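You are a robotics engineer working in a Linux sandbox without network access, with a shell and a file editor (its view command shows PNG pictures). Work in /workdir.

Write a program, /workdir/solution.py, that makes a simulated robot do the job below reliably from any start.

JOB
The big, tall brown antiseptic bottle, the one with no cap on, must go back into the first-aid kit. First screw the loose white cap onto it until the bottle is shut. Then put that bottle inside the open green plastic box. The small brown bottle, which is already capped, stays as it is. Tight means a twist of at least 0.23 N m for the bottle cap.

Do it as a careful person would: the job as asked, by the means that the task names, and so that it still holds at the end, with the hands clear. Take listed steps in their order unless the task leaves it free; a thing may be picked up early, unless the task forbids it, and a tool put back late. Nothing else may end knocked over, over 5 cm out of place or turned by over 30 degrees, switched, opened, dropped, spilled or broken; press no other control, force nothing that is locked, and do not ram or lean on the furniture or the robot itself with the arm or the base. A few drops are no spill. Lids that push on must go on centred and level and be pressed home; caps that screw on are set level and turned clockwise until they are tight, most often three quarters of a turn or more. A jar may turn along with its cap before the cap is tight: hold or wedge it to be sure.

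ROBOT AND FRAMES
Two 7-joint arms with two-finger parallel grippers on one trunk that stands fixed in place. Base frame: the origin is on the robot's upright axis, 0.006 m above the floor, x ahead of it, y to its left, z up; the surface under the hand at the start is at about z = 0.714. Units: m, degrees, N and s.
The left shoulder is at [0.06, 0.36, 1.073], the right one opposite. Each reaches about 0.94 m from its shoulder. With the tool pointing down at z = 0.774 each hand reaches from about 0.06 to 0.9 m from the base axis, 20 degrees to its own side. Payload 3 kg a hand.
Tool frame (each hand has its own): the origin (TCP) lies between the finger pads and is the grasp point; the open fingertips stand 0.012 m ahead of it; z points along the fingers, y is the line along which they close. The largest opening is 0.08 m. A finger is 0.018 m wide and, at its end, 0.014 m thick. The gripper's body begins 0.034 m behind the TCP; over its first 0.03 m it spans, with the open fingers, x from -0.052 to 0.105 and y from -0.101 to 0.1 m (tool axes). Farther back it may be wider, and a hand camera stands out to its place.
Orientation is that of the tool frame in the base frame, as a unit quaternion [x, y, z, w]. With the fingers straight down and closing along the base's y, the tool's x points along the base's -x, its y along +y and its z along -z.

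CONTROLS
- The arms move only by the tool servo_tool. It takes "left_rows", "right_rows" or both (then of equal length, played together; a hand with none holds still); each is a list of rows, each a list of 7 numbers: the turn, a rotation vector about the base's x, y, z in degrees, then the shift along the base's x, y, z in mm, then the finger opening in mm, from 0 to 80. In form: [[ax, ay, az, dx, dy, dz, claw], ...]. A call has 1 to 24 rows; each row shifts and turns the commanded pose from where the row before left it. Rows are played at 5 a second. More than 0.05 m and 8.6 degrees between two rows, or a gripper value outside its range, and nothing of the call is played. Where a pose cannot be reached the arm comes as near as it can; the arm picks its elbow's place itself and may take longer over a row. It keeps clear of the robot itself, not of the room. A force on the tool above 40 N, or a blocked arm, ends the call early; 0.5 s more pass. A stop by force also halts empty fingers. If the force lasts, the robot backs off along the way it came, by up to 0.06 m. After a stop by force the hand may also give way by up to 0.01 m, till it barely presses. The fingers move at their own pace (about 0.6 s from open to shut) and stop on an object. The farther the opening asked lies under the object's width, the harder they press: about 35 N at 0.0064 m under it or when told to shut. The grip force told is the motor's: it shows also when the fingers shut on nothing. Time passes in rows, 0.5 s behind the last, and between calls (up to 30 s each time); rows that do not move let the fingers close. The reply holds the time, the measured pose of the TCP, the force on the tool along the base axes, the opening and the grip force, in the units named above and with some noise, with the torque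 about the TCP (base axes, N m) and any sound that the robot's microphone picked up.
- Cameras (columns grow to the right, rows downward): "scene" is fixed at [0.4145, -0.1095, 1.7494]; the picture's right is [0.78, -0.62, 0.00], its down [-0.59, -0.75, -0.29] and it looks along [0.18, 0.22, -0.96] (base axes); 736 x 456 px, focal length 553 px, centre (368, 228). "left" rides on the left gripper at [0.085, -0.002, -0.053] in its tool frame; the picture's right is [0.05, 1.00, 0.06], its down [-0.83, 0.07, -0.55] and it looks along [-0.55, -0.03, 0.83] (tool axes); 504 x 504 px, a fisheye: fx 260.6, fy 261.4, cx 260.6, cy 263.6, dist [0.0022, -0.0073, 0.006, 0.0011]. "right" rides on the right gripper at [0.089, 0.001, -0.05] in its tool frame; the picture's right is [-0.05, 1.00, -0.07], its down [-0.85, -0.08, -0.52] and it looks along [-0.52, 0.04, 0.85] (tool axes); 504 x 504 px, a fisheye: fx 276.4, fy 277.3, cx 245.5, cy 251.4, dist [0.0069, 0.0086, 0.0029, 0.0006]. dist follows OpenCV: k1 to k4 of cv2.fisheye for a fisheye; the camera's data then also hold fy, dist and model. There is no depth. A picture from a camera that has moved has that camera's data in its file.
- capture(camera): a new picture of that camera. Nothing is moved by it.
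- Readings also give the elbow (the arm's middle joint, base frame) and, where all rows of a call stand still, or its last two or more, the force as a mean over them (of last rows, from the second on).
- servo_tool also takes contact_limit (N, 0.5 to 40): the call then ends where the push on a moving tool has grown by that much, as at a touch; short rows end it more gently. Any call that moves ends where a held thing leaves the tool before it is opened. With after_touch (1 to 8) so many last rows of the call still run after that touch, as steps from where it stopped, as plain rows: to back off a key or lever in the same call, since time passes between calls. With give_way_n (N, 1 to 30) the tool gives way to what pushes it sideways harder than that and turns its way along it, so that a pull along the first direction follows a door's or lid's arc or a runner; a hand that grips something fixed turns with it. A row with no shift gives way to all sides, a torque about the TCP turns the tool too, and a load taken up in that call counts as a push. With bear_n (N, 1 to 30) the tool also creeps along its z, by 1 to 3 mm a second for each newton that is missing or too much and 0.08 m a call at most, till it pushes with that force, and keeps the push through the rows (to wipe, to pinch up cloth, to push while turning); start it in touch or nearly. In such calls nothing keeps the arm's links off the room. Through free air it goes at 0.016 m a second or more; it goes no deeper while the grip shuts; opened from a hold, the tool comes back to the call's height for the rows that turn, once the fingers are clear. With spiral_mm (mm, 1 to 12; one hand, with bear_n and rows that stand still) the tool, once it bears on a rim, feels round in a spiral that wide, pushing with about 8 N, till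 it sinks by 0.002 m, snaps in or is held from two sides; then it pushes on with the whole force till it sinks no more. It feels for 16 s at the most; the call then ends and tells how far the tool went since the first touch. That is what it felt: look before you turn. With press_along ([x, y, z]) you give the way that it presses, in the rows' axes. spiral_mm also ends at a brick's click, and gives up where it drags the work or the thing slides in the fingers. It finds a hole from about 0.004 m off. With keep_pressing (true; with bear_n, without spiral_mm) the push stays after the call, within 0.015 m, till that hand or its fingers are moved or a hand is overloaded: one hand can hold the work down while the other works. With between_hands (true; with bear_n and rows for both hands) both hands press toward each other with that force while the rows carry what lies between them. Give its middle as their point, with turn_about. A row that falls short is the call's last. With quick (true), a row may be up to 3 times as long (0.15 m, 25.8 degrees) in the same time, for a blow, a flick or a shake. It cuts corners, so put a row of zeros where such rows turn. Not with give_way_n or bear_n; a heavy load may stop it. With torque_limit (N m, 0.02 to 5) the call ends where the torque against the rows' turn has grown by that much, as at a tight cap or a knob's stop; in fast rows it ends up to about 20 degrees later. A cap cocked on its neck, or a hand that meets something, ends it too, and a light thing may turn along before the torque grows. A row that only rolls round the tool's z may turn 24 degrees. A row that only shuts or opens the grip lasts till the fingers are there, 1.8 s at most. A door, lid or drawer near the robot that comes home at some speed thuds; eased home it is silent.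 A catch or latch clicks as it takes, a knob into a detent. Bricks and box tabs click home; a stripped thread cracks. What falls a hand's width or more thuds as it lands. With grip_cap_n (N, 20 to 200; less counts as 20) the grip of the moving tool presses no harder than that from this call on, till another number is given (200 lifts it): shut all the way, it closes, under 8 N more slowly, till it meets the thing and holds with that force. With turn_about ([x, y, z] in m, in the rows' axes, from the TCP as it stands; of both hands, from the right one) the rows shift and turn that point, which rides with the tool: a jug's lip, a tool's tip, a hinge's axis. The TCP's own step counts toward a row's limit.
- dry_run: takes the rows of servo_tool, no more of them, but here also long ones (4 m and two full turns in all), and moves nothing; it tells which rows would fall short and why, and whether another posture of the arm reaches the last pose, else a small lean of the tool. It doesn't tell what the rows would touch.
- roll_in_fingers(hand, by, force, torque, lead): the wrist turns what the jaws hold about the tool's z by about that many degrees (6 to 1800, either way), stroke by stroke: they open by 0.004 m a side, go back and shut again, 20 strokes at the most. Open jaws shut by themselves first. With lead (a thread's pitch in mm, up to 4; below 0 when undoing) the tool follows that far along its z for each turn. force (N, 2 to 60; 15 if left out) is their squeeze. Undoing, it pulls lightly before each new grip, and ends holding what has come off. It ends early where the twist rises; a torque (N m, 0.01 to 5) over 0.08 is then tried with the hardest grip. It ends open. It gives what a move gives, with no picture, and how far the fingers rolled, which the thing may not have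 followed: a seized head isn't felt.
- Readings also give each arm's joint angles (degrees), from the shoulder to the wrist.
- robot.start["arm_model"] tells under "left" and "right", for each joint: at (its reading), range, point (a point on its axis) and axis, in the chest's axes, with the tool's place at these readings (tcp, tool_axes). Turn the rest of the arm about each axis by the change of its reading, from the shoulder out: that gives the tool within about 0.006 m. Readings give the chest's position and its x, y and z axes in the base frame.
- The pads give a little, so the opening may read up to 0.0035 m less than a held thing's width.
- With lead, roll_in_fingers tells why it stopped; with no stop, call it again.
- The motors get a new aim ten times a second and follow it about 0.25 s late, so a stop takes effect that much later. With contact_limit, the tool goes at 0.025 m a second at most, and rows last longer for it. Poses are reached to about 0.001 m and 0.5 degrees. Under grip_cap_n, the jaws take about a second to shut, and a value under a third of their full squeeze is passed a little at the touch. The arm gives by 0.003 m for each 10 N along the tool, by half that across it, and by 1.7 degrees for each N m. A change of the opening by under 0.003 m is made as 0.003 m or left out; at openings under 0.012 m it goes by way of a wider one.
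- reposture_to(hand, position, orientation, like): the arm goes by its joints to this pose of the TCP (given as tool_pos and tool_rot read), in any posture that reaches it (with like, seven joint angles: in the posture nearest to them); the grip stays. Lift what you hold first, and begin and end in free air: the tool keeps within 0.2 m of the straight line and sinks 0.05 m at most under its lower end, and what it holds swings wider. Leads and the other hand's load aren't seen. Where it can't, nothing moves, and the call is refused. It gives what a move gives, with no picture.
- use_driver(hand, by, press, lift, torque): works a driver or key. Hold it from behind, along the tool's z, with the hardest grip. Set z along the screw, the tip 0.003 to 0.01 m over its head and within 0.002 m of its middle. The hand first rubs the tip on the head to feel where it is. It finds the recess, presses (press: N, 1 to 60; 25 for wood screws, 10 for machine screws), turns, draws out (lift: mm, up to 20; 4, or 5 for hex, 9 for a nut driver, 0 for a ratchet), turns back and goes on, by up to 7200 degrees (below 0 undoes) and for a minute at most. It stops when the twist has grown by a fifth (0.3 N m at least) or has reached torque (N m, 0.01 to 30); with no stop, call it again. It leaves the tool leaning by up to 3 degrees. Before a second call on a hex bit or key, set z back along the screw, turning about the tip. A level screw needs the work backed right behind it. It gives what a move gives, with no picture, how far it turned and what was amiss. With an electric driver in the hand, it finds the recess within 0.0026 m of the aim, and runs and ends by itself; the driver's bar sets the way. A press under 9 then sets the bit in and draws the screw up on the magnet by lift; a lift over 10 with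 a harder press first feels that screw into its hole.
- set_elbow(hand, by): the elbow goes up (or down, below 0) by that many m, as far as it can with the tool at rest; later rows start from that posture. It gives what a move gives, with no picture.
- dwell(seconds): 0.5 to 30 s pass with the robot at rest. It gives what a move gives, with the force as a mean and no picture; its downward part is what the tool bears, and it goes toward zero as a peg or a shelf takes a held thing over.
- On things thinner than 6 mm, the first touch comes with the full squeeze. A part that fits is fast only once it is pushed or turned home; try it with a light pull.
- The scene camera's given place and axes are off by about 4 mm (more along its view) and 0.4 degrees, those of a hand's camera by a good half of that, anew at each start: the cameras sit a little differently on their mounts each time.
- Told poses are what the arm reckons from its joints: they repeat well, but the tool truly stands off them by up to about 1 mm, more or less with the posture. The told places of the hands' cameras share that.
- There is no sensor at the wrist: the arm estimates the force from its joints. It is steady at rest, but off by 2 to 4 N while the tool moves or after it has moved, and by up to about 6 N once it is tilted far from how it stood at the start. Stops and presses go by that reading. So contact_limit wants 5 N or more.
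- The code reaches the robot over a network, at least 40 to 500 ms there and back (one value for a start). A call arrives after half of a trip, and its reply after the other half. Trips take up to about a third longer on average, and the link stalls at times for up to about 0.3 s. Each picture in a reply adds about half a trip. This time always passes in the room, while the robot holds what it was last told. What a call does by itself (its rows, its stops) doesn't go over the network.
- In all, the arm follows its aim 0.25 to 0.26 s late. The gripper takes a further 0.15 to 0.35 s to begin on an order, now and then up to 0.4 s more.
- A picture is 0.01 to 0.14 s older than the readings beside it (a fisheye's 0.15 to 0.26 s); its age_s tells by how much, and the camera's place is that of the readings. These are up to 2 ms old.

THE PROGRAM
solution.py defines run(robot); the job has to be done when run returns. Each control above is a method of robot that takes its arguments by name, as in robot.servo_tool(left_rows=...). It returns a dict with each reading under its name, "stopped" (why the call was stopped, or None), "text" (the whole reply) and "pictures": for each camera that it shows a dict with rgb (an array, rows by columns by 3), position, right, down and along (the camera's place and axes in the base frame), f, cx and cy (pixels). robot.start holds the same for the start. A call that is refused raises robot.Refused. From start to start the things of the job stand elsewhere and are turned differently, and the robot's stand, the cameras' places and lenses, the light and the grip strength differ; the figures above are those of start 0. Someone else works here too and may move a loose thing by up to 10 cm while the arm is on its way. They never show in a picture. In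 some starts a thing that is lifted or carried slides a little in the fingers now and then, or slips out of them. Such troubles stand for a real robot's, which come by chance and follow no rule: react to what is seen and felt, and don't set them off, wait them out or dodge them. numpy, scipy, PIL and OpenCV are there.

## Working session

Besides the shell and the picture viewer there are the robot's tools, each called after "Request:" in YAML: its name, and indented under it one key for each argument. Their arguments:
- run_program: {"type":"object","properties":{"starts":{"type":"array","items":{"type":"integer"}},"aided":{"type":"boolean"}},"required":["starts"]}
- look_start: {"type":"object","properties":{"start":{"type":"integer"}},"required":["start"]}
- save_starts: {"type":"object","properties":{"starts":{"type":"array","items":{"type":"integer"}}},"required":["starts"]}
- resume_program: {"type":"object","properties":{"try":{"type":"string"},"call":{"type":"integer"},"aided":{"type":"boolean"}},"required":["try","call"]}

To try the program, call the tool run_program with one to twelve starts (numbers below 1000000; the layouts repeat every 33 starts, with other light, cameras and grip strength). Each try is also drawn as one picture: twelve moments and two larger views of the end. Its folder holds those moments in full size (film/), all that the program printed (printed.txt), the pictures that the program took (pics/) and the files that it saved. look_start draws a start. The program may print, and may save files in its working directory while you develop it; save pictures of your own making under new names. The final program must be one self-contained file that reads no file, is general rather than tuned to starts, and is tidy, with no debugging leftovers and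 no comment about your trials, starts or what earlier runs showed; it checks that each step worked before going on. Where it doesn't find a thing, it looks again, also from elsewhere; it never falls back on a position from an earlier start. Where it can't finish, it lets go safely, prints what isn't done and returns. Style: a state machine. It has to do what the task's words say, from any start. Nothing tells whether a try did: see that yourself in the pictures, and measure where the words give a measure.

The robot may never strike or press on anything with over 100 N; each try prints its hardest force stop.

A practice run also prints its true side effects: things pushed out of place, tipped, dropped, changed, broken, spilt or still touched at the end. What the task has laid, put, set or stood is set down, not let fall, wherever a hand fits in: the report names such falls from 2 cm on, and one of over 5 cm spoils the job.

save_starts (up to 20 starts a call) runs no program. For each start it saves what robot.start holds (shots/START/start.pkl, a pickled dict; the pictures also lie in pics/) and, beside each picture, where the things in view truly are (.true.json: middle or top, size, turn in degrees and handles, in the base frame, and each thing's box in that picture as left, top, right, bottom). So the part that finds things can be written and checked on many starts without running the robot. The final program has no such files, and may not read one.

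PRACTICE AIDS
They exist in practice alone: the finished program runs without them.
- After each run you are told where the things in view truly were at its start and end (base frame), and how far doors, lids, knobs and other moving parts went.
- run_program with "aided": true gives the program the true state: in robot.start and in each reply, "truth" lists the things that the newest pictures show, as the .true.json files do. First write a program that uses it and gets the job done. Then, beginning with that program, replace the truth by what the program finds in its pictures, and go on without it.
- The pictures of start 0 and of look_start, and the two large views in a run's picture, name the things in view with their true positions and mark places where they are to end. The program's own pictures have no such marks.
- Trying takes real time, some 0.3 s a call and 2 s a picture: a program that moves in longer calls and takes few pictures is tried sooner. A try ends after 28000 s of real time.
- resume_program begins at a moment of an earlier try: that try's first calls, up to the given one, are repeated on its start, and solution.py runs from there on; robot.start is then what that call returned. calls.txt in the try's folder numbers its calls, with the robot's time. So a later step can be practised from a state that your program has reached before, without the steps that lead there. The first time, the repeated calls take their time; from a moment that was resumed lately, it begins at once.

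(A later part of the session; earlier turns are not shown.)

```bash
cd /workdir && cat src/job.py
```

```text
# ---------------------------------------------------------------- the job

TABLE_GUESS = 0.72          # only until the cameras have measured it
CLEAR = 0.23                # above the table: here a hand passes over everything, the other hand's hold included
NECK_WIDTH, BODY_WIDTH, CAP_WIDTH = 0.0175, 0.030, 0.023
CAP_GRIP_DEPTH = 0.004      # under the cap's top, where its thin wall is stiffest
SEATED_HEIGHT = 0.140       # of the cap's top when it rests on the thread
TIGHT = 0.23                # N m
CARRY_LEAN = 40.0           # lengthens the reach toward the box
LEFT_SHOULDER = np.array([0.06, 0.36, 1.073])
LOOKOUTS = ((0.0, 0.0), (-0.12, -0.1), (0.12, -0.05), (0.0, -0.17))     # ahead of and outward from the resting poses


class Job:
    """The state machine. Each state is a method that returns the next state, or None at the end."""

    def __init__(self, robot):
        readings = dict(robot.start)
        self.robot, self.left, self.right = robot, Hand(robot, readings, "left"), Hand(robot, readings, "right")
        self.table, self.views, self.overviews = TABLE_GUESS, [], 0
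        self.box = self.bottle = self.cap = self.mouth = self.work_spot = self.berth = None
        self.holding = self.shut = self.stowed = False
        self.carried = None     # the hand that carries something, and the pose where it took it

    def run(self):
        state, visits = self.prepare, Counter()
        while state:
            visits[state] += 1
            print("state:", state.__name__)
            try:
                state = state() if visits[state] <= 6 else self.give_up(f"{state.__name__} keeps failing")
            except self.robot.Refused as refusal:
                state = self.give_up(f"a call was refused ({refusal})")

    # ------------------------------------------------------------ looking

    def above(self, place, height):
        return np.array([place[0], place[1], self.table + height])

    def look(self, hand):
        hand.call("dwell", seconds=0.5)
        return View(self.robot.capture(camera=hand.name)["pictures"][hand.name], hand)

    def overview(self):
        """Takes pictures of the whole table, each time from other places."""
        ahead, outward = LOOKOUTS[self.overviews % len(LOOKOUTS)]
        hands = [self.left] if self.holding else [self.left, self.right]
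        for hand in sorted(hands, key=lambda hand: -abs(hand.pos[1])):
            hand.travel(hand.rest + heading(0) * ahead + heading(hand.mid_azimuth) * outward, hand.mid_azimuth, over=self.table + CLEAR)
        self.views = [*map(self.look, hands), View(self.robot.capture(camera="scene")["pictures"]["scene"])]
        self.overviews += 1

    def search_area(self):
        """The part of the table on the near side of the box's middle."""
        near, far = 0.18, self.box.origin[0] - 0.05
        return patch(np.array([(near + far) / 2, 0, self.table]), (far - near) / 2, 0.46, 0.004)

    def spot(self, hand, disc, near):
        """Looks for a disc from a safe height and returns its middle, or None."""
        hand.travel(self.above(near, CLEAR), hand.mid_azimuth, over=self.table + CLEAR)
        seen = sight(self.look(hand), disc, near)
        if not seen:
            hand.move(self.above(near, CLEAR + 0.06) + heading(hand.mid_azimuth) * 0.06, (hand.mid_azimuth + 180) / 2)
            seen = sight(self.look(hand), disc, near)
        return seen.origin if seen else None

    def study(self, hand, disc, near):
        """Measures a level disc from three sides. Returns its middle, or None, and the pictures."""
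        views = []
        for swing, back, height in ((-40, 0.03, 0.10), (40, 0.03, 0.10), (0, 0.0, 0.075)):
            azimuth = hand.mid_azimuth + swing
            hand.move(near + heading(azimuth) * back + UP * height, azimuth, 0.0)
            views.append(self.look(hand))
        thing = Thing(disc, near).search(views, 0.016, 0.018).fit(views, rise=0.02, scale=0.04)
        note('study', thing.origin, thing.scale, [thing.support_in(v) for v in views])
        return thing.origin if thing.support > 0.5 and abs(thing.scale - 1) < 0.12 else None, views

    def measure_bottle(self, hand, near):
        """Measures the standing bottle near a place. Returns whether it is there."""
        disc, model, height = (CAP_TOP, CAPPED, CAPPED_HEIGHT) if self.shut else (MOUTH, BOTTLE, BOTTLE_HEIGHT)
        top = self.above(near, height)
        for _ in range(2):
            top = self.spot(hand, disc, top)
            if top is None:
                return False
            exact, views = self.study(hand, disc, top)
            if exact is not None:
                turn = Thing(model, exact - UP * height).search(views, 0, 0, range(0, 360, 4)).fit(views, turn=0.2, scale=0)
                self.bottle = Thing(model, exact - UP * height, turn.axes)
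                note('bottle', self.bottle.origin, self.bottle.yaw, turn.support)
                return True
        return False

    def nearer_hand(self, place):
        hand, other = (self.left, self.right) if place[1] > -0.1 else (self.right, self.left)
        if norm(other.pos - other.rest) > 0.02:
            other.park()
        return hand

    # ------------------------------------------------------------ carrying

    def take(self, hand, size, force=200):
        """Shuts the jaws. If they hold nothing of that size, they open again and draw back."""
        if abs(hand.grip(size, force) - size) < 0.004:
            return True
        self.let_go(hand)
        return False

    def let_go(self, hand, opening_mm=80):
        hand.jaws(min(opening_mm, round(hand.width * 1000) + 20))
        hand.claw = opening_mm
        hand.move(hand.goal - hand.goal_axes[:, 2] * 0.06, step=0.015)

    def set_down(self, hand, pos):
        """Lowers what the hand holds until it stands, and lets go."""
        if hand.move(pos + UP * 0.015, step=0.02, contact_limit=None if hand.goal[2] > pos[2] + 0.03 else 8):
            hand.move(pos - UP * 0.001, step=0.002, contact_limit=8)
        self.let_go(hand)
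        self.carried = None

    # ------------------------------------------------------------ states

    def prepare(self):
        """Parks the hands and corrects each camera's place by where it sees its own pads."""
        for hand in sorted((self.left, self.right), key=lambda hand: -abs(hand.pos[1])):
            hand.park()
            view = View(self.look(hand).lens)
            pads = Thing(PADS, hand.pos, hand.axes).search([view], 0.008, 0.008).fit([view], 0.05, 0.005, 0.005, scale=0)
            if pads.support > 0.7:
                hand.camera_offset = (hand.pos - pads.origin) @ hand.axes
            note('pads', hand.camera_offset, pads.support)
        return self.find_box

    def find_box(self):
        self.overview()
        for box in likely_boxes(self.views, patch(np.array([0.65, 0, self.table]), 0.39, 0.51, 0.015)):
            box.fit(self.views, rise=0.003, turn=0.2, scale=0.01, reach=0.012)
            note('box', box.origin, box.yaw, box.contrast, [box.support_in(v) for v in self.views])
            if max(box.support_in(view) for view in self.views) > 0.45:
                self.box = box
                return self.find_cap
        return self.find_box

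    def find_cap(self):
        for guess in likely_caps(self.views, self.search_area())[:3]:
            note('cap guess', guess.origin, guess.contrast)
            self.cap = self.spot(self.left, CAP_TOP, guess.origin)
            if self.cap is not None:
                return self.pick_cap if self.holding else self.find_bottle
        self.overview()
        return self.find_cap

    def find_bottle(self):
        for guess in likely_bottles(self.views, self.search_area(), CAPPED if self.shut else BOTTLE)[:2]:
            note('bottle guess', guess.origin, guess.contrast)
            if self.measure_bottle(self.nearer_hand(guess.origin), guess.origin):
                self.table = self.bottle.origin[2]
                return self.stand_bottle
        self.overview()
        return self.find_bottle

    def lost_bottle(self):
        """Looks for the bottle where it was last, then all over the table."""
        if self.measure_bottle(self.nearer_hand(self.bottle.origin), self.bottle.origin):
            return self.stand_bottle
        self.overview()
        return self.find_bottle

    def stand_bottle(self):
        """Stands the bottle on the work spot with a narrow side toward the right hand."""
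        foot, hand = self.bottle.origin, self.nearer_hand(self.bottle.origin)
        spot = self.work_spot = self.above((0.45, np.clip(self.cap[1] - 0.2, -0.25, -0.08)), 0)
        disc, height, width = (CAP_TOP, CAPPED_HEIGHT, CAP_WIDTH) if self.shut else (MOUTH, BOTTLE_HEIGHT, NECK_WIDTH)
        turn, grip = wrap(90 - self.bottle.yaw, 180), UP * (height - 0.008)
        azimuth = (hand.mid_azimuth + 360) / 3 - turn / 2
        hand.move(foot + UP * (height + 0.07), azimuth, 0.0)
        seen = sight(self.look(hand), disc, foot + UP * height)
        if not seen or norm((seen.origin - foot)[:2]) > 0.003:
            return self.lost_bottle
        hand.move(foot + grip, step=0.015)
        if not self.take(hand, width):
            return self.lost_bottle
        self.carried = (hand, hand.goal, azimuth, 0.0)
        way = np.linspace(foot, spot, 50)
        lift = UP * (0.03 if norm((way - self.cap)[:, :2]).min() < 0.06 else 0.012)
        hand.move(foot + grip + lift, step=0.005)
        peek(hand)
        hand.move(spot + grip + lift, azimuth + turn, step=0.015, turn=6)
        peek(hand)
        hand.move(self.above(hand.goal, 0) + grip - UP * 0.0005, step=0.002, contact_limit=8)
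        self.bottle.origin = self.above(hand.pos, 0)
        self.let_go(hand)
        self.carried = None
        return self.check_stand

    def check_stand(self):
        self.right.park()
        if not self.measure_bottle(self.left, self.bottle.origin):
            self.overview()
            return self.find_bottle
        self.table = self.bottle.origin[2]
        if norm(self.bottle.origin - self.work_spot) > 0.03 or abs(wrap(self.bottle.yaw - 90, 180)) > 12:
            return self.lost_bottle
        return self.pick_bottle if self.shut else self.hold_bottle

    def hold_bottle(self):
        """The right hand takes the bottle's body from the side, its camera underneath, while the left one watches."""
        hand, foot = self.right, self.bottle.origin
        azimuth = 270 + wrap(self.bottle.yaw - 90, 180)
        grip = foot + heading(azimuth) * 0.014 + UP * 0.078
        ready = grip - attitude(azimuth, -60)[:, 2] * 0.07
        self.left.move(self.above(foot, CLEAR))
        hand.move(ready + UP * 0.1, azimuth, -60)
        hand.move(ready)
        seen = sight(self.look(self.left), MOUTH, foot + UP * BOTTLE_HEIGHT)
        if seen and norm((seen.origin - foot)[:2]) < 0.003 and hand.move(grip, step=0.01) and self.take(hand, BODY_WIDTH):
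            hand.move(grip + UP * 0.002)
            hand.move(grip - UP * 0.0015)
            self.holding = True
            return self.measure_mouth
        hand.move(ready)
        hand.park()
        return self.lost_bottle

    def measure_mouth(self):
        self.left.travel(self.above(self.bottle.origin, CLEAR), 90, over=self.table + CLEAR)
        self.mouth, _ = self.study(self.left, MOUTH, self.above(self.bottle.origin, BOTTLE_HEIGHT))
        return self.release_bottle if self.mouth is None else self.pick_cap

    def pick_cap(self):
        hand = self.left
        cap = self.spot(hand, CAP_TOP, self.above(self.cap, CAP_HEIGHT))
        if cap is None:
            self.overview()
            return self.find_cap
        self.cap = cap
        if cap[1] < self.mouth[1] + 0.1:
            return self.release_bottle
        cap, _ = self.study(hand, CAP_TOP, cap)
        if cap is None:
            return self.pick_cap
        hand.claw = 50
        hand.settle(cap - UP * CAP_GRIP_DEPTH)
        if not self.take(hand, CAP_WIDTH, 25):
            return self.pick_cap
        self.cap, self.carried = cap, (hand, hand.pos, hand.azimuth, 0.0)
        return self.seat_cap

    def seat_cap(self):
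        hand = self.left
        seat = self.mouth + UP * (SEATED_HEIGHT - BOTTLE_HEIGHT) + (self.carried[1] - self.cap) * [0, 1, 1]
        peek(hand)
        hand.move(self.above(hand.goal, 0.187), step=0.025)
        peek(hand)
        hand.move(self.above(seat, 0.187), step=0.025)
        hand.settle(seat + UP * 0.022, within=0.0003)
        peek(hand)
        if hand.width < CAP_WIDTH - 0.004:
            return self.give_up("the cap slipped")
        hand.move(seat - UP * 0.001, step=0.002, contact_limit=6)
        note('seat', (hand.pos - seat) * 1000, hand.force)
        if hand.pos[2] > seat[2] + 0.003:
            hand.press(10, spiral_mm=3)
            note('spiral', (hand.pos - seat) * 1000, hand.force)
        if hand.pos[2] > seat[2] + 0.008:
            return self.give_up("not seated")
        peek(hand)
        self.let_go(hand)
        self.carried = None
        return self.screw_cap

    def screw_cap(self):
        hand = self.left
        top, _ = self.study(hand, CAP_TOP, self.mouth + UP * (SEATED_HEIGHT - BOTTLE_HEIGHT))
        if top is None:
            return self.give_up("cap not on the neck")
        note('on neck', (top - self.mouth) * 1000)
        middle, twists = self.right.azimuth - 180, []
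        hand.claw = 34
        hand.settle(top - UP * CAP_GRIP_DEPTH, middle + 32)
        for stroke in range(14):
            grip = top - UP * (CAP_GRIP_DEPTH + 0.0005 * min(stroke, 6))
            hand.move(grip, middle + 32)
            hand.jaws(0, 25)
            hand.move(grip, middle - 28, turn=5)
            loaded = hand.twist - self.right.twist
            hand.jaws(34)
            twists.append((loaded - hand.twist + self.right.twist) / 2)
            note('stroke', twists[-1], hand.width, hand.force, (hand.pos - grip) * 1000)
            if len(twists) > 2 and np.mean(twists[-2:]) > TIGHT + 0.02 and min(twists[-2:]) > TIGHT - 0.04:
                self.shut = True
                break
        self.let_go(hand)
        peek(hand)
        return self.choose_berth if self.shut else self.give_up("not tight")

    def choose_berth(self):
        """Looks into the box for a bare part of its floor."""
        hand, azimuth = self.left, bearing(self.box.origin - LEFT_SHOULDER)
        hand.travel(self.above(self.box.origin, 0.21) - heading(azimuth) * 0.1 + heading(azimuth + 90) * 0.03, azimuth, CARRY_LEAN, over=self.table + CLEAR)
        view = self.look(hand)
        box = Thing(BOX, self.above(self.box.origin, 0), self.box.axes)
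        box.search([view], 0.12, 0, range(-30, 31, 6), 0.006).fit([view], turn=0.2, reach=0.008)
        note('box', box.origin, box.yaw, box.support, box.scale)
        if box.support < 0.45:
            return self.give_up("no box")
        self.box, self.berth = box, bare_floor(view, box)
        note('berth', (self.berth - box.origin) @ box.axes)
        return self.release_bottle

    def release_bottle(self):
        hand = self.right
        hand.move(hand.goal + UP * 0.0015)
        hand.jaws(80)
        hand.move(hand.goal - hand.goal_axes[:, 2] * 0.08)
        hand.park()
        self.holding = False
        return self.pick_bottle if self.shut else self.lost_bottle

    def pick_bottle(self):
        hand, top = self.left, self.above(self.bottle.origin, CAPPED_HEIGHT)
        azimuth = 90 + wrap(self.bottle.yaw - self.box.yaw + bearing(self.berth - LEFT_SHOULDER) - 90, 180)
        back = -attitude(azimuth, CARRY_LEAN)[:, 2]
        hand.travel(top + back * 0.08 + UP * 0.01, azimuth, CARRY_LEAN, over=self.table + CLEAR)
        seen = sight(self.look(hand), CAP_TOP, top)
        if not seen or norm(seen.origin - top) > 0.008:
            return self.lost_bottle
        grip = seen.origin - UP * 0.009
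        hand.claw = 60
        hand.move(grip + back * 0.04)
        hand.move(grip, step=0.01)
        if not self.take(hand, CAP_WIDTH):
            return self.lost_bottle
        self.carried = (hand, grip, azimuth, CARRY_LEAN)
        return self.stow_bottle

    def stow_bottle(self):
        hand, grip = self.left, self.carried[1]
        rest, lift = self.berth + UP * (grip[2] - self.table), UP * (BOX_HEIGHT + 0.022)
        peek(hand)
        hand.move(grip + lift, step=0.02)
        peek(hand)
        hand.move(rest + lift, bearing(self.berth - LEFT_SHOULDER), step=0.02)
        peek(hand)
        if hand.width < CAP_WIDTH - 0.004:
            return self.give_up("the bottle slipped")
        hand.move(rest + UP * 0.02, step=0.015)
        hand.move(rest - UP * 0.004, step=0.002, contact_limit=6)
        note('down', (hand.pos - rest) * 1000, hand.force)
        self.let_go(hand)
        self.carried = None
        return self.check_stowed

    def check_stowed(self):
        hand = self.left
        hand.move(hand.goal + UP * 0.03)
        seen = sight(self.look(hand), CAP_TOP, self.berth + UP * CAPPED_HEIGHT)
        self.stowed = bool(seen) and norm((seen.origin - self.berth)[:2]) < 0.03
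        hand.move(hand.goal - heading(hand.azimuth) * 0.1 + UP * 0.05)
        hand.park()
        if not self.stowed:
            return self.give_up("the bottle is not seen standing in the box")
        print("Done: the bottle is shut and stands in the box.")

    def give_up(self, reason):
        print("Stopped:", reason)
        self.left.claw = 80
        self.left.park()
        peek(self.left)
        self.robot.capture(camera="scene")


def run(robot):
    Job(robot).run()
```

```bash
cd /workdir && cat src/vision.py src/things.py
```

```text
# ---------------------------------------------------------------- pictures

# Weights on the logarithms of red, green and blue that make a thing stand out from its surroundings.
AMBER = (0.6, -0.2, -0.4)
BROWN = (0.5, -0.5, -0.7)
PALE = (-0.5, 0.3, 1.0)
GREEN = (-1.0, 1.3, -0.3)
DARK = (-0.3, -0.4, -0.3)


class View:
    """A picture with the pose of its camera."""

    def __init__(self, picture, hand=None):
        self.lens, self.hand, self.maps = picture, hand, {}
        self.tone = np.log(cv2.GaussianBlur(np.asarray(picture["rgb"], np.float32), (0, 0), 0.8) + 10)
        self.axes = np.column_stack([picture[key] for key in ("right", "down", "along")])
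        self.eye = np.array(picture["position"], float)
        if hand:
            self.tool_pos, self.tool_axes, self.opening = hand.pos, hand.axes, hand.width
            self.eye += hand.axes @ hand.camera_offset

    def project(self, points):
        """Columns, rows and angles off the optical axis."""
        lens = self.lens
        x, y, z = np.moveaxis((points - self.eye) @ self.axes, -1, 0)
        radius = np.hypot(x, y) + 1e-12
        angle = np.arctan2(radius, z)
        if lens.get("model") == "fisheye":
            spread = angle * np.polyval([*lens["dist"][::-1], 1.0], angle ** 2) / radius
        else:
            spread = 1 / np.maximum(z, 1e-6)
        return lens["f"] * x * spread + lens["cx"], lens.get("fy", lens["f"]) * y * spread + lens["cy"], angle

    def sample(self, points, cue):
        if cue not in self.maps:
            self.maps[cue] = self.tone @ np.float32(cue)
        columns, rows, _ = self.project(points)
        return ndimage.map_coordinates(self.maps[cue], [rows, columns], order=1, mode="nearest")

    def sees(self, points):
        """Which points lie in the picture and are not hidden by the camera's own gripper."""
        columns, rows, angle = self.project(points)
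        height, width, _ = self.tone.shape
        seen = (angle < 1.0) & (columns > 3) & (columns < width - 4) & (rows > 3) & (rows < height - 4)
        if self.hand:
            eye, local = (self.eye - self.tool_pos) @ self.tool_axes, (points - self.tool_pos) @ self.tool_axes
            for plane in (0.010, -0.010):
                share = (eye[0] - plane) / np.maximum(eye[0] - local[..., 0], 1e-6)
                aside = np.abs(eye[1] + share * (local[..., 1] - eye[1])) - self.opening / 2
                ahead = eye[2] + share * (local[..., 2] - eye[2])
                finger = (ahead < 0.013) & (np.abs(aside - 0.006 + 0.7 * np.minimum(ahead + 0.002, 0)) < 0.009)
                seen &= ~((share < 1) & (finger | (ahead < -0.036)))
        return seen

    def pixel(self, points):
        """The size of a pixel at those points."""
        return np.linalg.norm(points - self.eye, axis=-1) / self.lens["f"]

    def edges(self, points, normals, cue, reach):
        """How far along each normal the cue falls most steeply, and by how much."""
        pixel = self.pixel(points)
        count = int(max(4, 2 * reach / pixel.mean()))
        steps = np.arange(-count - 3, count + 4) / 2
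        profile = self.sample(points[:, None] + (pixel[:, None] * steps)[..., None] * normals[:, None], cue)
        fall = profile[:, :-4] - profile[:, 4:]
        best = 1 + np.argmax((fall * (1 - 2 * (steps[2:-2] / count) ** 2))[:, 1:-1], axis=1)
        before, peak, after = (fall[np.arange(len(best)), best + k] for k in (-1, 0, 1))
        fine = np.clip((after - before) / np.maximum(2 * (2 * peak - before - after), 1e-6), -1, 1)
        return (steps[best + 2] + fine / 2) * pixel, peak

    def spots(self, centres, radius, margin, cue):
        """How far a ball at each centre stands out from a ring round it; 0 where it is out of sight."""
        across = unit(np.cross(centres - self.eye, self.axes[:, 1]))
        along = np.cross(across, unit(centres - self.eye))
        ring = [np.cos(a) * across + np.sin(a) * along for a in np.radians(np.arange(0, 360, 36))]
        inside = np.sort([self.sample(centres + 0.5 * radius * way, cue) for way in ring[::2]], axis=0)
        outside = np.sort([self.sample(centres + (radius + margin) * way, cue) for way in ring], axis=0)
        return (inside[1] - outside[-3]) * self.sees(centres)


class Border:
    """The border of a patch: a path in mm that runs anticlockwise round it, seen from the side that it faces."""

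    def __init__(self, cue, path, faces=None):
        path = np.array(path) / 1000
        path = np.vstack([np.linspace(a, b, 2 + int(norm(b - a) / 0.002))[:-1] for a, b in zip(path, path[1:])] + [path[-1:]])
        self.cue, self.faces = cue, faces
        self.points, self.tangents = (path[1:] + path[:-1]) / 2, np.diff(path, axis=0)

    def trace(self, eye):
        rays = unit(eye - self.points)
        shown = np.full(len(rays), True) if self.faces is None else rays @ self.faces > 0.12
        return self.points[shown], unit(np.cross(self.tangents, rays))[shown]


class Solid:
    """A stack of rings, of which the silhouette shows."""

    def __init__(self, cue, rings):
        rings = np.array(rings, float)
        levels = np.linspace(rings[0, 0], rings[-1, 0], 2 + int((rings[-1, 0] - rings[0, 0]) / 4))
        mesh = np.array([ring(*(np.interp(level, rings[:, 0], column) for column in rings.T))[:-1] for level in levels])
        mesh = np.concatenate([mesh[:1] * UP, mesh, mesh[-1:] * UP]) / 1000
        beside = np.roll(mesh, -1, axis=1)
        faces = unit(np.cross(beside[:-1] - mesh[1:], beside[1:] - mesh[:-1]))
        level_edges = ((mesh + beside)[1:-1] / 2, faces[:-1], faces[1:])
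        rising_edges = ((mesh[1:-2] + mesh[2:-1]) / 2, faces[1:-1], np.roll(faces, 1, axis=1)[1:-1])
        self.cue = cue
        self.points, self.first, self.second = (np.concatenate(pair).reshape(-1, 3) for pair in zip(level_edges, rising_edges))

    def trace(self, eye):
        one, other = (np.sum(faces * (eye - self.points), axis=1, keepdims=True) for faces in (self.first, self.second))
        shown = (one * other < 0)[:, 0]
        return self.points[shown], unit(self.first * np.abs(other) + self.second * np.abs(one))[shown]


def ring(level, length, width=None, corner=None):
    """A closed path round a circle, or round a rounded rectangle with those half sides."""
    width, corner = width or length, corner or length
    ways = np.array([heading(angle)[:2] for angle in range(1, 360, 2)])
    path = np.vstack([[length, 0], np.sign(ways) * [length - corner, width - corner] + corner * ways, [length, 0]])
    run = np.r_[0, np.cumsum(norm(np.diff(path, axis=0)))]
    marks = np.linspace(0, run[-1], 49)
    return np.column_stack([np.interp(marks, run, path[:, 0]), np.interp(marks, run, path[:, 1]), np.full(49, level)])


class Thing:
    """A model at a pose. Its support is the share of its outline that the least telling picture bears out."""

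    def __init__(self, parts, origin, axes=np.eye(3)):
        self.parts, self.origin, self.axes = parts, np.array(origin, float), axes
        self.scale, self.support, self.contrast = 1.0, 0.0, 0.0

    yaw = property(lambda self: bearing(self.axes[:, 0]))

    def outlines(self, view):
        """For each part: the outline points in sight, their outward normals and its cue."""
        for part in self.parts:
            points, normals = part.trace((view.eye - self.origin) @ self.axes / self.scale)
            points, normals = self.origin + self.scale * points @ self.axes.T, normals @ self.axes.T
            seen = view.sees(points)
            if seen.any():
                yield points[seen], normals[seen], part.cue

    def search(self, views, reach, rise=0.0, turns=(0,), step=0.002):
        """Moves to the nearby place and turn where the outline shows the most contrast."""
        level, upward = (step * np.arange(-round(span / step), round(span / step) + 1) for span in (reach, rise))
        shifts, options = lattice(level, level, upward).reshape(-1, 1, 3), []
        for turn in turns:
            trial = Thing(self.parts, self.origin, turned(turn) @ self.axes)
            total, count = np.zeros(len(shifts)), 20
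            for view in views:
                for points, normals, cue in trial.outlines(view):
                    at, gap = points[::2] + shifts, (normals * np.maximum(0.7 * step, 1.2 * view.pixel(points))[:, None])[::2]
                    total += np.tanh((view.sample(at - gap, cue) - view.sample(at + gap, cue)) / 0.25).sum(axis=1)
                    count += len(gap)
            options.append((total.max() / np.sqrt(count), self.origin + shifts[total.argmax(), 0], trial.axes))
        self.contrast, self.origin, self.axes = max(options, key=lambda option: option[0])
        return self

    def fit(self, views, rise=0.0, turn=0.0, tilt=0.0, scale=0.02, reach=0.003):
        """Draws the outline onto the pictures' edges. Rise, turn, tilt and scale say how uncertain these are."""
        freedom, change = np.array([0.05, 0.05, rise, tilt, tilt, turn, scale]), np.zeros(7)
        for span in reach * np.array([1, 1, 0.6, 0.4, 0.4]):
            slopes, misses, falls = self.measure(views, span)
            slopes, step = slopes * freedom, np.zeros(7)
            for tolerance in (4, 2, 1, 0.6):
                weights = np.clip(falls / 0.15, 0, 1) ** 2 / (1 + ((misses - slopes @ step) / tolerance) ** 2) / 4
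                step = np.linalg.solve((slopes.T * weights) @ slopes + np.eye(7), (slopes.T * weights) @ misses - change)
            change += step
            step *= freedom
            self.origin, self.scale = self.origin + step[:3], self.scale * (1 + step[6])
            self.axes = Rotation.from_rotvec(step[3:6]).as_matrix() @ self.axes
        self.support = min(self.support_in(view) for view in views)
        return self

    def support_in(self, view):
        _, misses, falls = self.measure([view], 0.0015)
        return np.sum((falls > 0.06) & (np.abs(misses) < 1.3)) / max(len(falls), 30)

    def measure(self, views, span):
        """For each outline point: how it moves with the pose, how far its edge lies off (in pixels), and its contrast."""
        found = [(np.zeros((0, 7)), [], [])]
        for view in views:
            for points, normals, cue in self.outlines(view):
                misses, falls = view.edges(points, normals, cue, span)
                arms, pixel = points - self.origin, np.maximum(view.pixel(points), 0.0005)
                slopes = np.column_stack([normals, np.cross(arms, normals), np.sum(arms * normals, axis=1)])
                found.append((slopes / pixel[:, None], misses / pixel, falls))
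        return map(np.concatenate, zip(*found))


def peaks(score, places, count):
    """The places of the highest local maxima."""
    found = np.argwhere((score == ndimage.maximum_filter(score, 7)) & (score > 0))
    return [places[tuple(at)] for at in sorted(found, key=lambda at: -score[tuple(at)])[:count]]


# ---------------------------------------------------------------- things

BOTTLE_HEIGHT, CAPPED_HEIGHT, CAP_HEIGHT, BOX_HEIGHT = 0.1315, 0.1365, 0.0205, 0.074


def label(side, half_width, bottom, top):
    """The sides and the top of a label that bends round one of the bottle's wide faces."""
    corners = [(-1, bottom)] + [(share, top) for share in np.linspace(-1, 1, 9)] + [(1, bottom)]
    path = [(side * share * half_width, side * (15.5 - 3 * abs(share) ** 3), level) for share, level in corners]
    return Border(PALE, path, np.array([0, side, 0]))


PAD = np.array([(9.2, 42.5, 8.7), (9.2, 48.5, 8.7), (9.2, 48.5, -5.2), (-9.2, 48.5, -5.2), (-9.2, 42.5, -5.2)])
PADS = [Border(DARK, PAD[::-1]), Border(DARK, PAD * [1, -1, 1])]
LABELS = [label(-1, 22.3, 45, 78), label(1, 21.3, 40, 71.5)]
MOUTH = [Border(AMBER, ring(0, 8.1), UP)]
CAP_TOP = [Border(PALE, ring(0, 11.5), UP)]
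BOTTLE = [Border(AMBER, ring(BOTTLE_HEIGHT * 1000, 8.1), UP), *LABELS]
CAPPED = [Border(PALE, ring(CAPPED_HEIGHT * 1000, 11.5), UP), *LABELS]
BOX = [Solid(GREEN, [(0, 105, 60, 20), (66, 112, 67, 25), (70, 116.5, 71, 28), (74, 116.5, 71, 28)])]


def patch(centre, reach_x, reach_y, step):
    """A level grid of places round a centre."""
    return centre + lattice(np.arange(-reach_x, reach_x + step / 2, step), np.arange(-reach_y, reach_y + step / 2, step), [0])[:, :, 0]


def best_first(things):
    return sorted(things, key=lambda thing: -thing.contrast)


def likely_boxes(views, places):
    score = sum(np.clip(view.sample(places + shift, GREEN) - np.median(view.sample(places, GREEN)), 0, 0.4) * view.sees(places + shift)
                for view in views for shift in patch(UP * BOX_HEIGHT / 2, 0.05, 0.05, 0.05).reshape(-1, 3))
    return best_first(Thing(BOX, place).search(views, 0.072, 0, range(-90, 90, 10), 0.008) for place in peaks(score, places, 2))


def likely_caps(views, places):
    places = places + UP * CAP_HEIGHT
    score = sum(np.clip(ndimage.maximum_filter(view.spots(places, 0.0115, 0.006, PALE), 3), -0.1, 0.3) for view in views)
    return best_first(Thing(CAP_TOP, place).search(views, 0.009, 0.009, step=0.003)
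                      for place in peaks(ndimage.gaussian_filter(score, 1), places, 8))


def likely_bottles(views, places, model):
    score = sum(np.clip(view.spots(places + UP * 0.095, 0.014, 0.02, BROWN), -0.05, 0.4) +
                np.clip(ndimage.maximum_filter(view.spots(places + UP * BOTTLE_HEIGHT, 0.008, 0.007, model[0].cue), 5), 0, 0.4)
                for view in views)
    return best_first(Thing(model, place).search(views, 0.012, 0.009, range(0, 360, 20), 0.003)
                      for place in peaks(ndimage.gaussian_filter(score, 1), places, 8))


def sight(view, disc, near):
    """The disc that one picture shows within a good hand's width of where it is expected, or None."""
    places = patch(near, 0.13, 0.13, 0.003)
    score = view.spots(places, norm(disc[0].points[0]), 0.005, disc[0].cue)
    found = [Thing(disc, place).search([view], 0.006).fit([view], scale=0.06) for place in [near, *peaks(score, places, 6)]]
    found = [thing for thing in found if thing.support > 0.65 and abs(thing.scale - 1) < 0.15]
    return max(found, key=lambda thing: thing.support - norm(thing.origin - near), default=None)


def roughness(view, places):
    """How sharply the colour changes from place to place."""
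    return norm(np.stack([ndimage.gaussian_gradient_magnitude(view.sample(places, cue), 1) for cue in (PALE, GREEN)], axis=-1))


def bare_floor(view, box):
    """The place on the box's floor that leaves the most room round a bottle standing lengthwise."""
    local = patch(UP * 0.003, 0.1, 0.058, 0.002)
    places = box.origin + box.scale * local @ box.axes.T
    green = view.sample(places, GREEN)
    bare = (green > np.percentile(green, 70) - 0.15) & (roughness(view, places) < 0.06)
    bare = ndimage.median_filter(bare, 3)
    room = sum(ndimage.uniform_filter(bare * 1.0, (27 + 2 * margin, 15 + 2 * margin), mode="constant") for margin in range(6))
    score = room - norm(places[..., :2])
    return places[np.unravel_index(score.argmax(), score.shape)]
```

```bash
cd /workdir && cat dev/build.sh dev/spy.py dev/tail.py dev/sn.py dev/off.py
```

```text
#!/bin/bash
# dev build: with logging.  "final": strips the development lines.
cd /workdir
if [ "$1" = final ]; then cat src/{head,arms,vision,things,job}.py | grep -vE '^\s*(note|peek)\(' > solution.py
else cat src/{head,arms,vision,things,job}.py dev/spy.py dev/tail.py $1 > solution.py; fi
python3 -m py_compile solution.py && wc -l solution.py


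import pickle, time
class Spy:
    """Development wrapper: logs every call and keeps every picture with its readings."""
    def __init__(s, robot):
        s.r = robot; s.start = robot.start; s.Refused = robot.Refused; s.last = dict(robot.start); s.n = 0; s.k = 0; s.tag = ''
        s.log = open('log.txt', 'w')
    def __getattr__(s, name):
        def f(**k):
            r = getattr(s.r, name)(**k); s.k += 1
            s.last.update({a: b for a, b in r.items() if a != 'pictures'})
            if name == 'capture':
                s.n += 1; pickle.dump({**s.last, **r}, open(f"snap{s.n:02d}_{k['camera']}_{s.tag}.pkl", 'wb'))
                T = [(t['name'][:3], t['centre'], t['yaw'], t['tilt']) for t in r.get('truth', []) if t['name'] == 'bottle cap' and t['centre'][0] < .66 or t['name'] == 'antiseptic bottle' and t['size'][2] > .12]
                print(s.k, 'capture', s.n, k['camera'], s.tag, T, file=s.log, flush=True)
            else:
                h = k.get('hand') or ('left' if 'left_rows' in k else 'right'); l = s.last; o = 'left' if h == 'right' else 'right'
                extra = [x[:150] for x in r['text'].split('\n') if not x.startswith(('t:', 'left_', 'right_', 'chest', 'left joints', 'right joints'))]
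                print(s.k, l['t'], name[:5], h[0], {a[:7]: b for a, b in k.items() if np.isscalar(b) and a != 'hand'}, l[h + '_tool_pos'], 'F', l[h + '_wrist_force'], 'Tz', l[h + '_torque'][2], l[o + '_torque'][2], 'w', l[h + '_gripper_width'], l[h + '_grip_force'], 'q', [int(x) for x in l[h + '_joint angles']], extra or '', file=s.log, flush=True)
            return r
        return f


def note(*a):
    t = ' '.join(x if isinstance(x, str) else str(np.round(np.array(x, float), 4).tolist()) for x in a)
    print('   ##', t, file=SPY.log, flush=True)


def peek(hand):
    SPY.capture(camera=hand.name)


_print = print
def print(*a, **k):
    if 'file' in k: return _print(*a, **k)
    _print('==', *a, file=SPY.log, flush=True)
    if a[0] == 'state:': SPY.tag = a[1]
    else: _print(*a)


def run(robot):
    global SPY
    SPY = Spy(robot)
    Job(SPY).run()
import pickle,sys,glob,numpy as np
from PIL import Image, ImageDraw
# usage: sn.py out cols scale snapfiles...
out,cols,scale=sys.argv[1],int(sys.argv[2]),float(sys.argv[3]);ims=[]
for f in sys.argv[4:]:
    d=pickle.load(open(f,'rb'))
    for c,p in d['pictures'].items():
        im=Image.fromarray(np.asarray(p['rgb'],np.uint8));im=im.resize((int(im.width*scale),int(im.height*scale)),Image.LANCZOS)
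        ImageDraw.Draw(im).text((3,3),f.replace('runs/','')[:-4],fill=(255,255,0));ims.append(im)
w=max(i.width for i in ims);h=max(i.height for i in ims);rows=(len(ims)+cols-1)//cols
M=Image.new('RGB',(w*cols,h*rows))
for k,i in enumerate(ims):M.paste(i,(k%cols*w,k//cols*h))
M.save(out)
import pickle,glob,sys,time,types
exec(open('/workdir/src/head.py').read()+open('/workdir/src/vision.py').read()+open('/workdir/src/things.py').read())
np.set_printoptions(precision=1,suppress=True,linewidth=200)
def load(f,mounts=None):
    d=pickle.load(open(f,'rb'));(c,p),=d['pictures'].items();h=None
    if c!='scene': h=types.SimpleNamespace(camera_offset=mounts[c] if mounts else np.zeros(3),pos=np.array(d[c+'_tool_pos']),axes=Rotation.from_quat(d[c+'_tool_rot']).as_matrix(),width=d[c+'_gripper_width'])
    v=View(p,h);v.d=d;v.file=f;v.T={}
    for t in d.get('truth',[]):
        k='b' if t['name']=='antiseptic bottle' and t['size'][2]>.12 else 'x' if t['name']=='first-aid box' else 'c' if t['name']=='bottle cap' and not(t['tilt']>80 and t['centre'][0]>.66) else None
        if k: t['foot']=np.array([*t['centre'][:2],t['foot_top_z'][0]]);t['top']=np.array([*t['centre'][:2],t['foot_top_z'][1]]);v.T[k]=t
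    return v
def snaps(run,pat,mounts=None): return [load(f,mounts) for f in sorted(glob.glob(f'{run}/snap*{pat}.pkl'))]
def draw(v,things,size=300,pad=1.25):
    P=np.vstack([o[0] for t in things for o in t.outlines(v)]+[t.origin for t in things]);u,w,_=v.project(P);c=((u.max()+u.min())/2,(w.max()+w.min())/2);h=max(np.ptp(u),np.ptp(w))/2*pad+4;k=size/2/h
    M=np.float32([[k,0,size/2-k*c[0]],[0,k,size/2-k*c[1]]]);im=cv2.warpAffine((255*(np.asarray(v.lens['rgb'])/255)**.7).astype(np.uint8),M,(size,size),flags=cv2.INTER_CUBIC)
    for a,b,s in zip(u,w,v.sees(P)): cv2.circle(im,(int(round(k*(a-c[0])+size/2)),int(round(k*(b-c[1])+size/2))),1,(0,255,255) if s else (255,0,255),-1)
    return im
def sheet(ims,cols,out='/tmp/a.png'):
    ims=list(ims)+[ims[0]*0]*(-len(ims)%cols);cv2.imwrite(out,np.vstack([np.hstack(ims[i:i+cols]) for i in range(0,len(ims),cols)])[...,::-1])
RUNS=sorted(glob.glob('/workdir/runs/012_*'))

def offsets(run):
    m={}
    for c in('left','right'):
        v=load(sorted(glob.glob(f'{run}/snap*_{c}_*.pkl'))[0]);v.hand=None
        t=Thing(PADS,v.tool_pos,v.tool_axes).search([v],.008,.008).fit([v],rise=.05,turn=.005,tilt=.005,scale=0);m[c]=(v.tool_pos-t.origin)@v.tool_axes
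    return m
import json
def start_views(s):
    d=pickle.load(open(f'/workdir/shots/{s}/start.pkl','rb'));V=[];T={}
    for c,p in d['pictures'].items():
        h=None
        if c!='scene':
            h=types.SimpleNamespace(camera_offset=np.zeros(3),pos=np.array(d[c+'_tool_pos']),axes=Rotation.from_quat(d[c+'_tool_rot']).as_matrix(),width=.08);v=View(p)
            h.camera_offset=(h.pos-Thing(PADS,h.pos,h.axes).search([v],.008,.008).fit([v],rise=.05,scale=0).origin)@h.axes
        V.append(View(p,h))
    for f in glob.glob(f'/workdir/shots/{s}/pics/*.true.json'):
        J=json.load(open(f));J=J if isinstance(J,list) else J.get('things',J)
        for t in J:
            k='b' if t['name']=='antiseptic bottle' and t['size'][2]>.12 else 'x' if t['name']=='first-aid box' else 'c' if t['name']=='bottle cap' and t['tilt']<45 else None
            if k: t['foot']=np.array([*t['centre'][:2],t['foot_top_z'][0]]);t['top']=np.array([*t['centre'][:2],t['foot_top_z'][1]]);T[k]=t
    return V,T
def surveys(starts=range(33)):
    for run in RUNS:
        V=snaps(run,'survey',offsets(run));T={}
        for v in V: T.update(v.T)
        yield run[-3:],V,T
    for s in starts: yield (s,*start_views(s))
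```

```bash
cd /workdir && for s in 2001 2002; do echo "#### $s"; ls runs/014_start$s | tr '\n' ' ' | cut -c1-100; echo; grep -n "==" runs/014_start$s/log.txt | tr '\n' ' '; echo; tail -22 runs/014_start$s/log.txt | cut -c1-330; done
```

```text
#### 2001
calls.txt film film.png log.txt pics printed.txt snap01_left_prepare.pkl snap02_right_prepare.pkl sn

1:== state: prepare 10:== state: find_box 19:== state: find_cap 24:== state: find_bottle 40:== state: stand_bottle 55:== state: check_stand 71:== state: hold_bottle 83:== state: measure_mouth 95:== state: pick_cap 114:== state: seat_cap 127:== state: screw_cap 178:== state: choose_berth 186:== state: release_bottle 192:== state: pick_bottle 203:== state: stow_bottle 209:== Stopped: the bottle slipped 
== state: pick_bottle
156 228.9 servo l {} [0.696, 0.2141, 0.9485] F [-0.1, -1.2, -0.8] Tz 0.2 -0.05 w 0.08 0.0 q [0, 22, 3, 121, -64, -7, -125] 
157 232.9 servo l {} [0.4319, -0.1271, 0.9487] F [-1.0, -0.6, -0.5] Tz 0.09 0.01 w 0.08 0.1 q [66, 34, -6, 88, -26, 85, -41] 
158 234.5 servo l {} [0.4309, -0.1283, 0.9264] F [-0.3, -1.0, -1.0] Tz 0.08 0.0 w 0.08 0.0 q [66, 36, -5, 88, -26, 83, -40] 
159 235.7 dwell r {'seconds': 0.5} [0.5597, -0.3603, 1.1203] F [-0.1, -1.4, 0.3] Tz 0.0 0.07 w 0.0796 0.0 q [8, -10, -7, 122, -1, 67, -89] 
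160 capture 35 left pick_bottle []
161 237.7 servo l {} [0.4399, -0.1038, 0.8764] F [-0.4, -1.3, -0.6] Tz 0.27 0.01 w 0.0601 0.0 q [64, 37, -6, 94, -27, 76, -38] 
162 239.2 servo l {} [0.4493, -0.0807, 0.8458] F [-2.0, -2.1, -0.1] Tz 0.11 0.02 w 0.0601 0.1 q [63, 38, -6, 98, -28, 71, -37] 
163 240.5 servo l {'grip_ca': 200} [0.4492, -0.0808, 0.8459] F [-2.0, -2.0, -0.1] Tz 0.12 0.01 w 0.0331 0.1 q [63, 38, -6, 98, -28, 71, -37] 
164 242.1 servo l {'grip_ca': 20} [0.4492, -0.0808, 0.8459] F [-2.1, -2.0, -0.1] Tz 0.12 0.01 w 0.023 18.2 q [63, 38, -6, 98, -28, 71, -37] 
165 243.6 servo l {'grip_ca': 200} [0.4492, -0.0808, 0.8459] F [-1.9, -2.0, 0.0] Tz 0.13 0.01 w 0.023 36.5 q [63, 38, -6, 98, -28, 71, -37] 
== state: stow_bottle
166 capture 36 left stow_bottle []
167 245.1 servo l {} [0.4492, -0.0806, 0.9106] F [-0.9, -0.1, -1.1] Tz -0.2 0.0 w 0.0 0.2 q [63, 31, -6, 98, -28, 76, -40] ['stopped in row 4 (left hand): the held thing left the tool; the commanded pose is now the measured one']
168 capture 37 left stow_bottle []
169 250.6 servo l {} [0.7765, 0.1946, 0.9446] F [-0.5, -1.7, -0.4] Tz 0.31 -0.08 w 0.0 28.1 q [-4, 33, 13, 106, -47, 2, -142] 
170 capture 38 left stow_bottle []
== Stopped: the bottle slipped
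171 252.3 servo l {} [0.7765, 0.1962, 0.9597] F [0.5, -1.3, -0.7] Tz 0.22 -0.09 w 0.08 0.0 q [-6, 31, 16, 107, -46, 3, -143] 
172 256.0 servo l {} [0.5599, 0.3001, 1.1196] F [1.1, -0.3, 0.2] Tz -0.05 -0.08 w 0.08 0.2 q [-3, -9, 9, 121, 1, 67, -84] 
173 capture 39 left stow_bottle []
174 capture 40 scene stow_bottle []
#### 2002
calls.txt film film.png log.txt pics printed.txt snap01_left_prepare.pkl snap02_right_prepare.pkl sn

1:== state: prepare 10:== state: find_box 19:== state: find_cap 24:== state: find_bottle 40:== state: stand_bottle 55:== state: check_stand 71:== state: hold_bottle 83:== state: measure_mouth 95:== state: pick_cap 116:== state: seat_cap 124:== Stopped: the cap slipped 
88 110.5 dwell r {'seconds': 0.5} [0.4225, -0.1222, 0.8058] F [1.5, 0.6, 4.9] Tz 0.14 0.07 w 0.0293 33.8 q [28, 21, -12, 145, 98, 61, -164] 
89 capture 25 left pick_cap []
   ## study [0.5177, 0.0829, 0.7481] 1.0059 [1.0, 1.0, 1.0]
90 112.2 servo l {} [0.5172, 0.0835, 0.7439] F [-0.4, 0.9, 1.6] Tz 0.11 0.16 w 0.0499 0.0 q [17, 35, 11, 126, -19, 20, -44] 
91 113.1 servo l {} [0.517, 0.0834, 0.744] F [-0.4, 1.0, 1.6] Tz 0.15 0.15 w 0.0499 0.0 q [17, 35, 11, 126, -19, 20, -44] 
92 113.9 servo l {} [0.518, 0.0831, 0.744] F [-0.6, 1.1, 1.4] Tz 0.14 0.14 w 0.0499 0.0 q [17, 35, 11, 126, -19, 20, -44] 
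93 115.2 servo l {'grip_ca': 200} [0.5179, 0.0828, 0.7441] F [-0.3, 1.5, 1.0] Tz 0.14 0.14 w 0.033 0.1 q [17, 35, 11, 126, -19, 20, -44] 
94 116.7 servo l {'grip_ca': 20} [0.5178, 0.0828, 0.7441] F [-0.2, 1.5, 1.0] Tz 0.14 0.15 w 0.0227 17.5 q [17, 35, 11, 126, -19, 20, -44] 
95 118.0 servo l {'grip_ca': 25} [0.5178, 0.0828, 0.7442] F [-0.3, 1.4, 1.0] Tz 0.14 0.16 w 0.0227 21.5 q [17, 35, 11, 126, -19, 20, -44] 
== state: seat_cap
96 capture 26 left seat_cap []
97 121.1 servo l {} [0.5178, 0.0823, 0.9149] F [-0.2, 2.5, -1.5] Tz -0.01 0.08 w 0.0 28.2 q [9, 12, 21, 129, -7, 40, -53] ['heard: thud', 'stopped in row 7 (left hand): the held thing left the tool; the commanded pose is now the measured one']
98 capture 27 left seat_cap []
99 123.8 servo l {} [0.4223, -0.1087, 0.9143] F [0.3, 2.4, 0.3] Tz 0.09 0.1 w 0.0 27.9 q [26, 21, 26, 117, -14, 44, -27] 
100 124.8 servo l {} [0.4217, -0.1087, 0.8864] F [-0.4, 0.9, 2.0] Tz 0.27 0.09 w 0.0 28.1 q [27, 24, 25, 117, -16, 41, -26] 
101 125.7 servo l {} [0.4218, -0.1086, 0.8863] F [-0.3, 0.9, 1.9] Tz 0.27 0.12 w 0.0 27.4 q [27, 24, 25, 117, -16, 41, -26] 
102 capture 28 left seat_cap []
== Stopped: the cap slipped
103 127.0 servo l {} [0.422, -0.1086, 0.9597] F [-0.7, 2.0, -1.5] Tz 0.05 0.17 w 0.0796 0.0 q [25, 16, 28, 116, -10, 49, -30] 
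104 130.2 servo l {} [0.5604, 0.3005, 1.1198] F [-1.4, 1.8, 1.2] Tz 0.1 0.15 w 0.0796 0.2 q [1, -9, 5, 122, 1, 67, -84] 
105 capture 29 left seat_cap []
106 capture 30 scene seat_cap []
```

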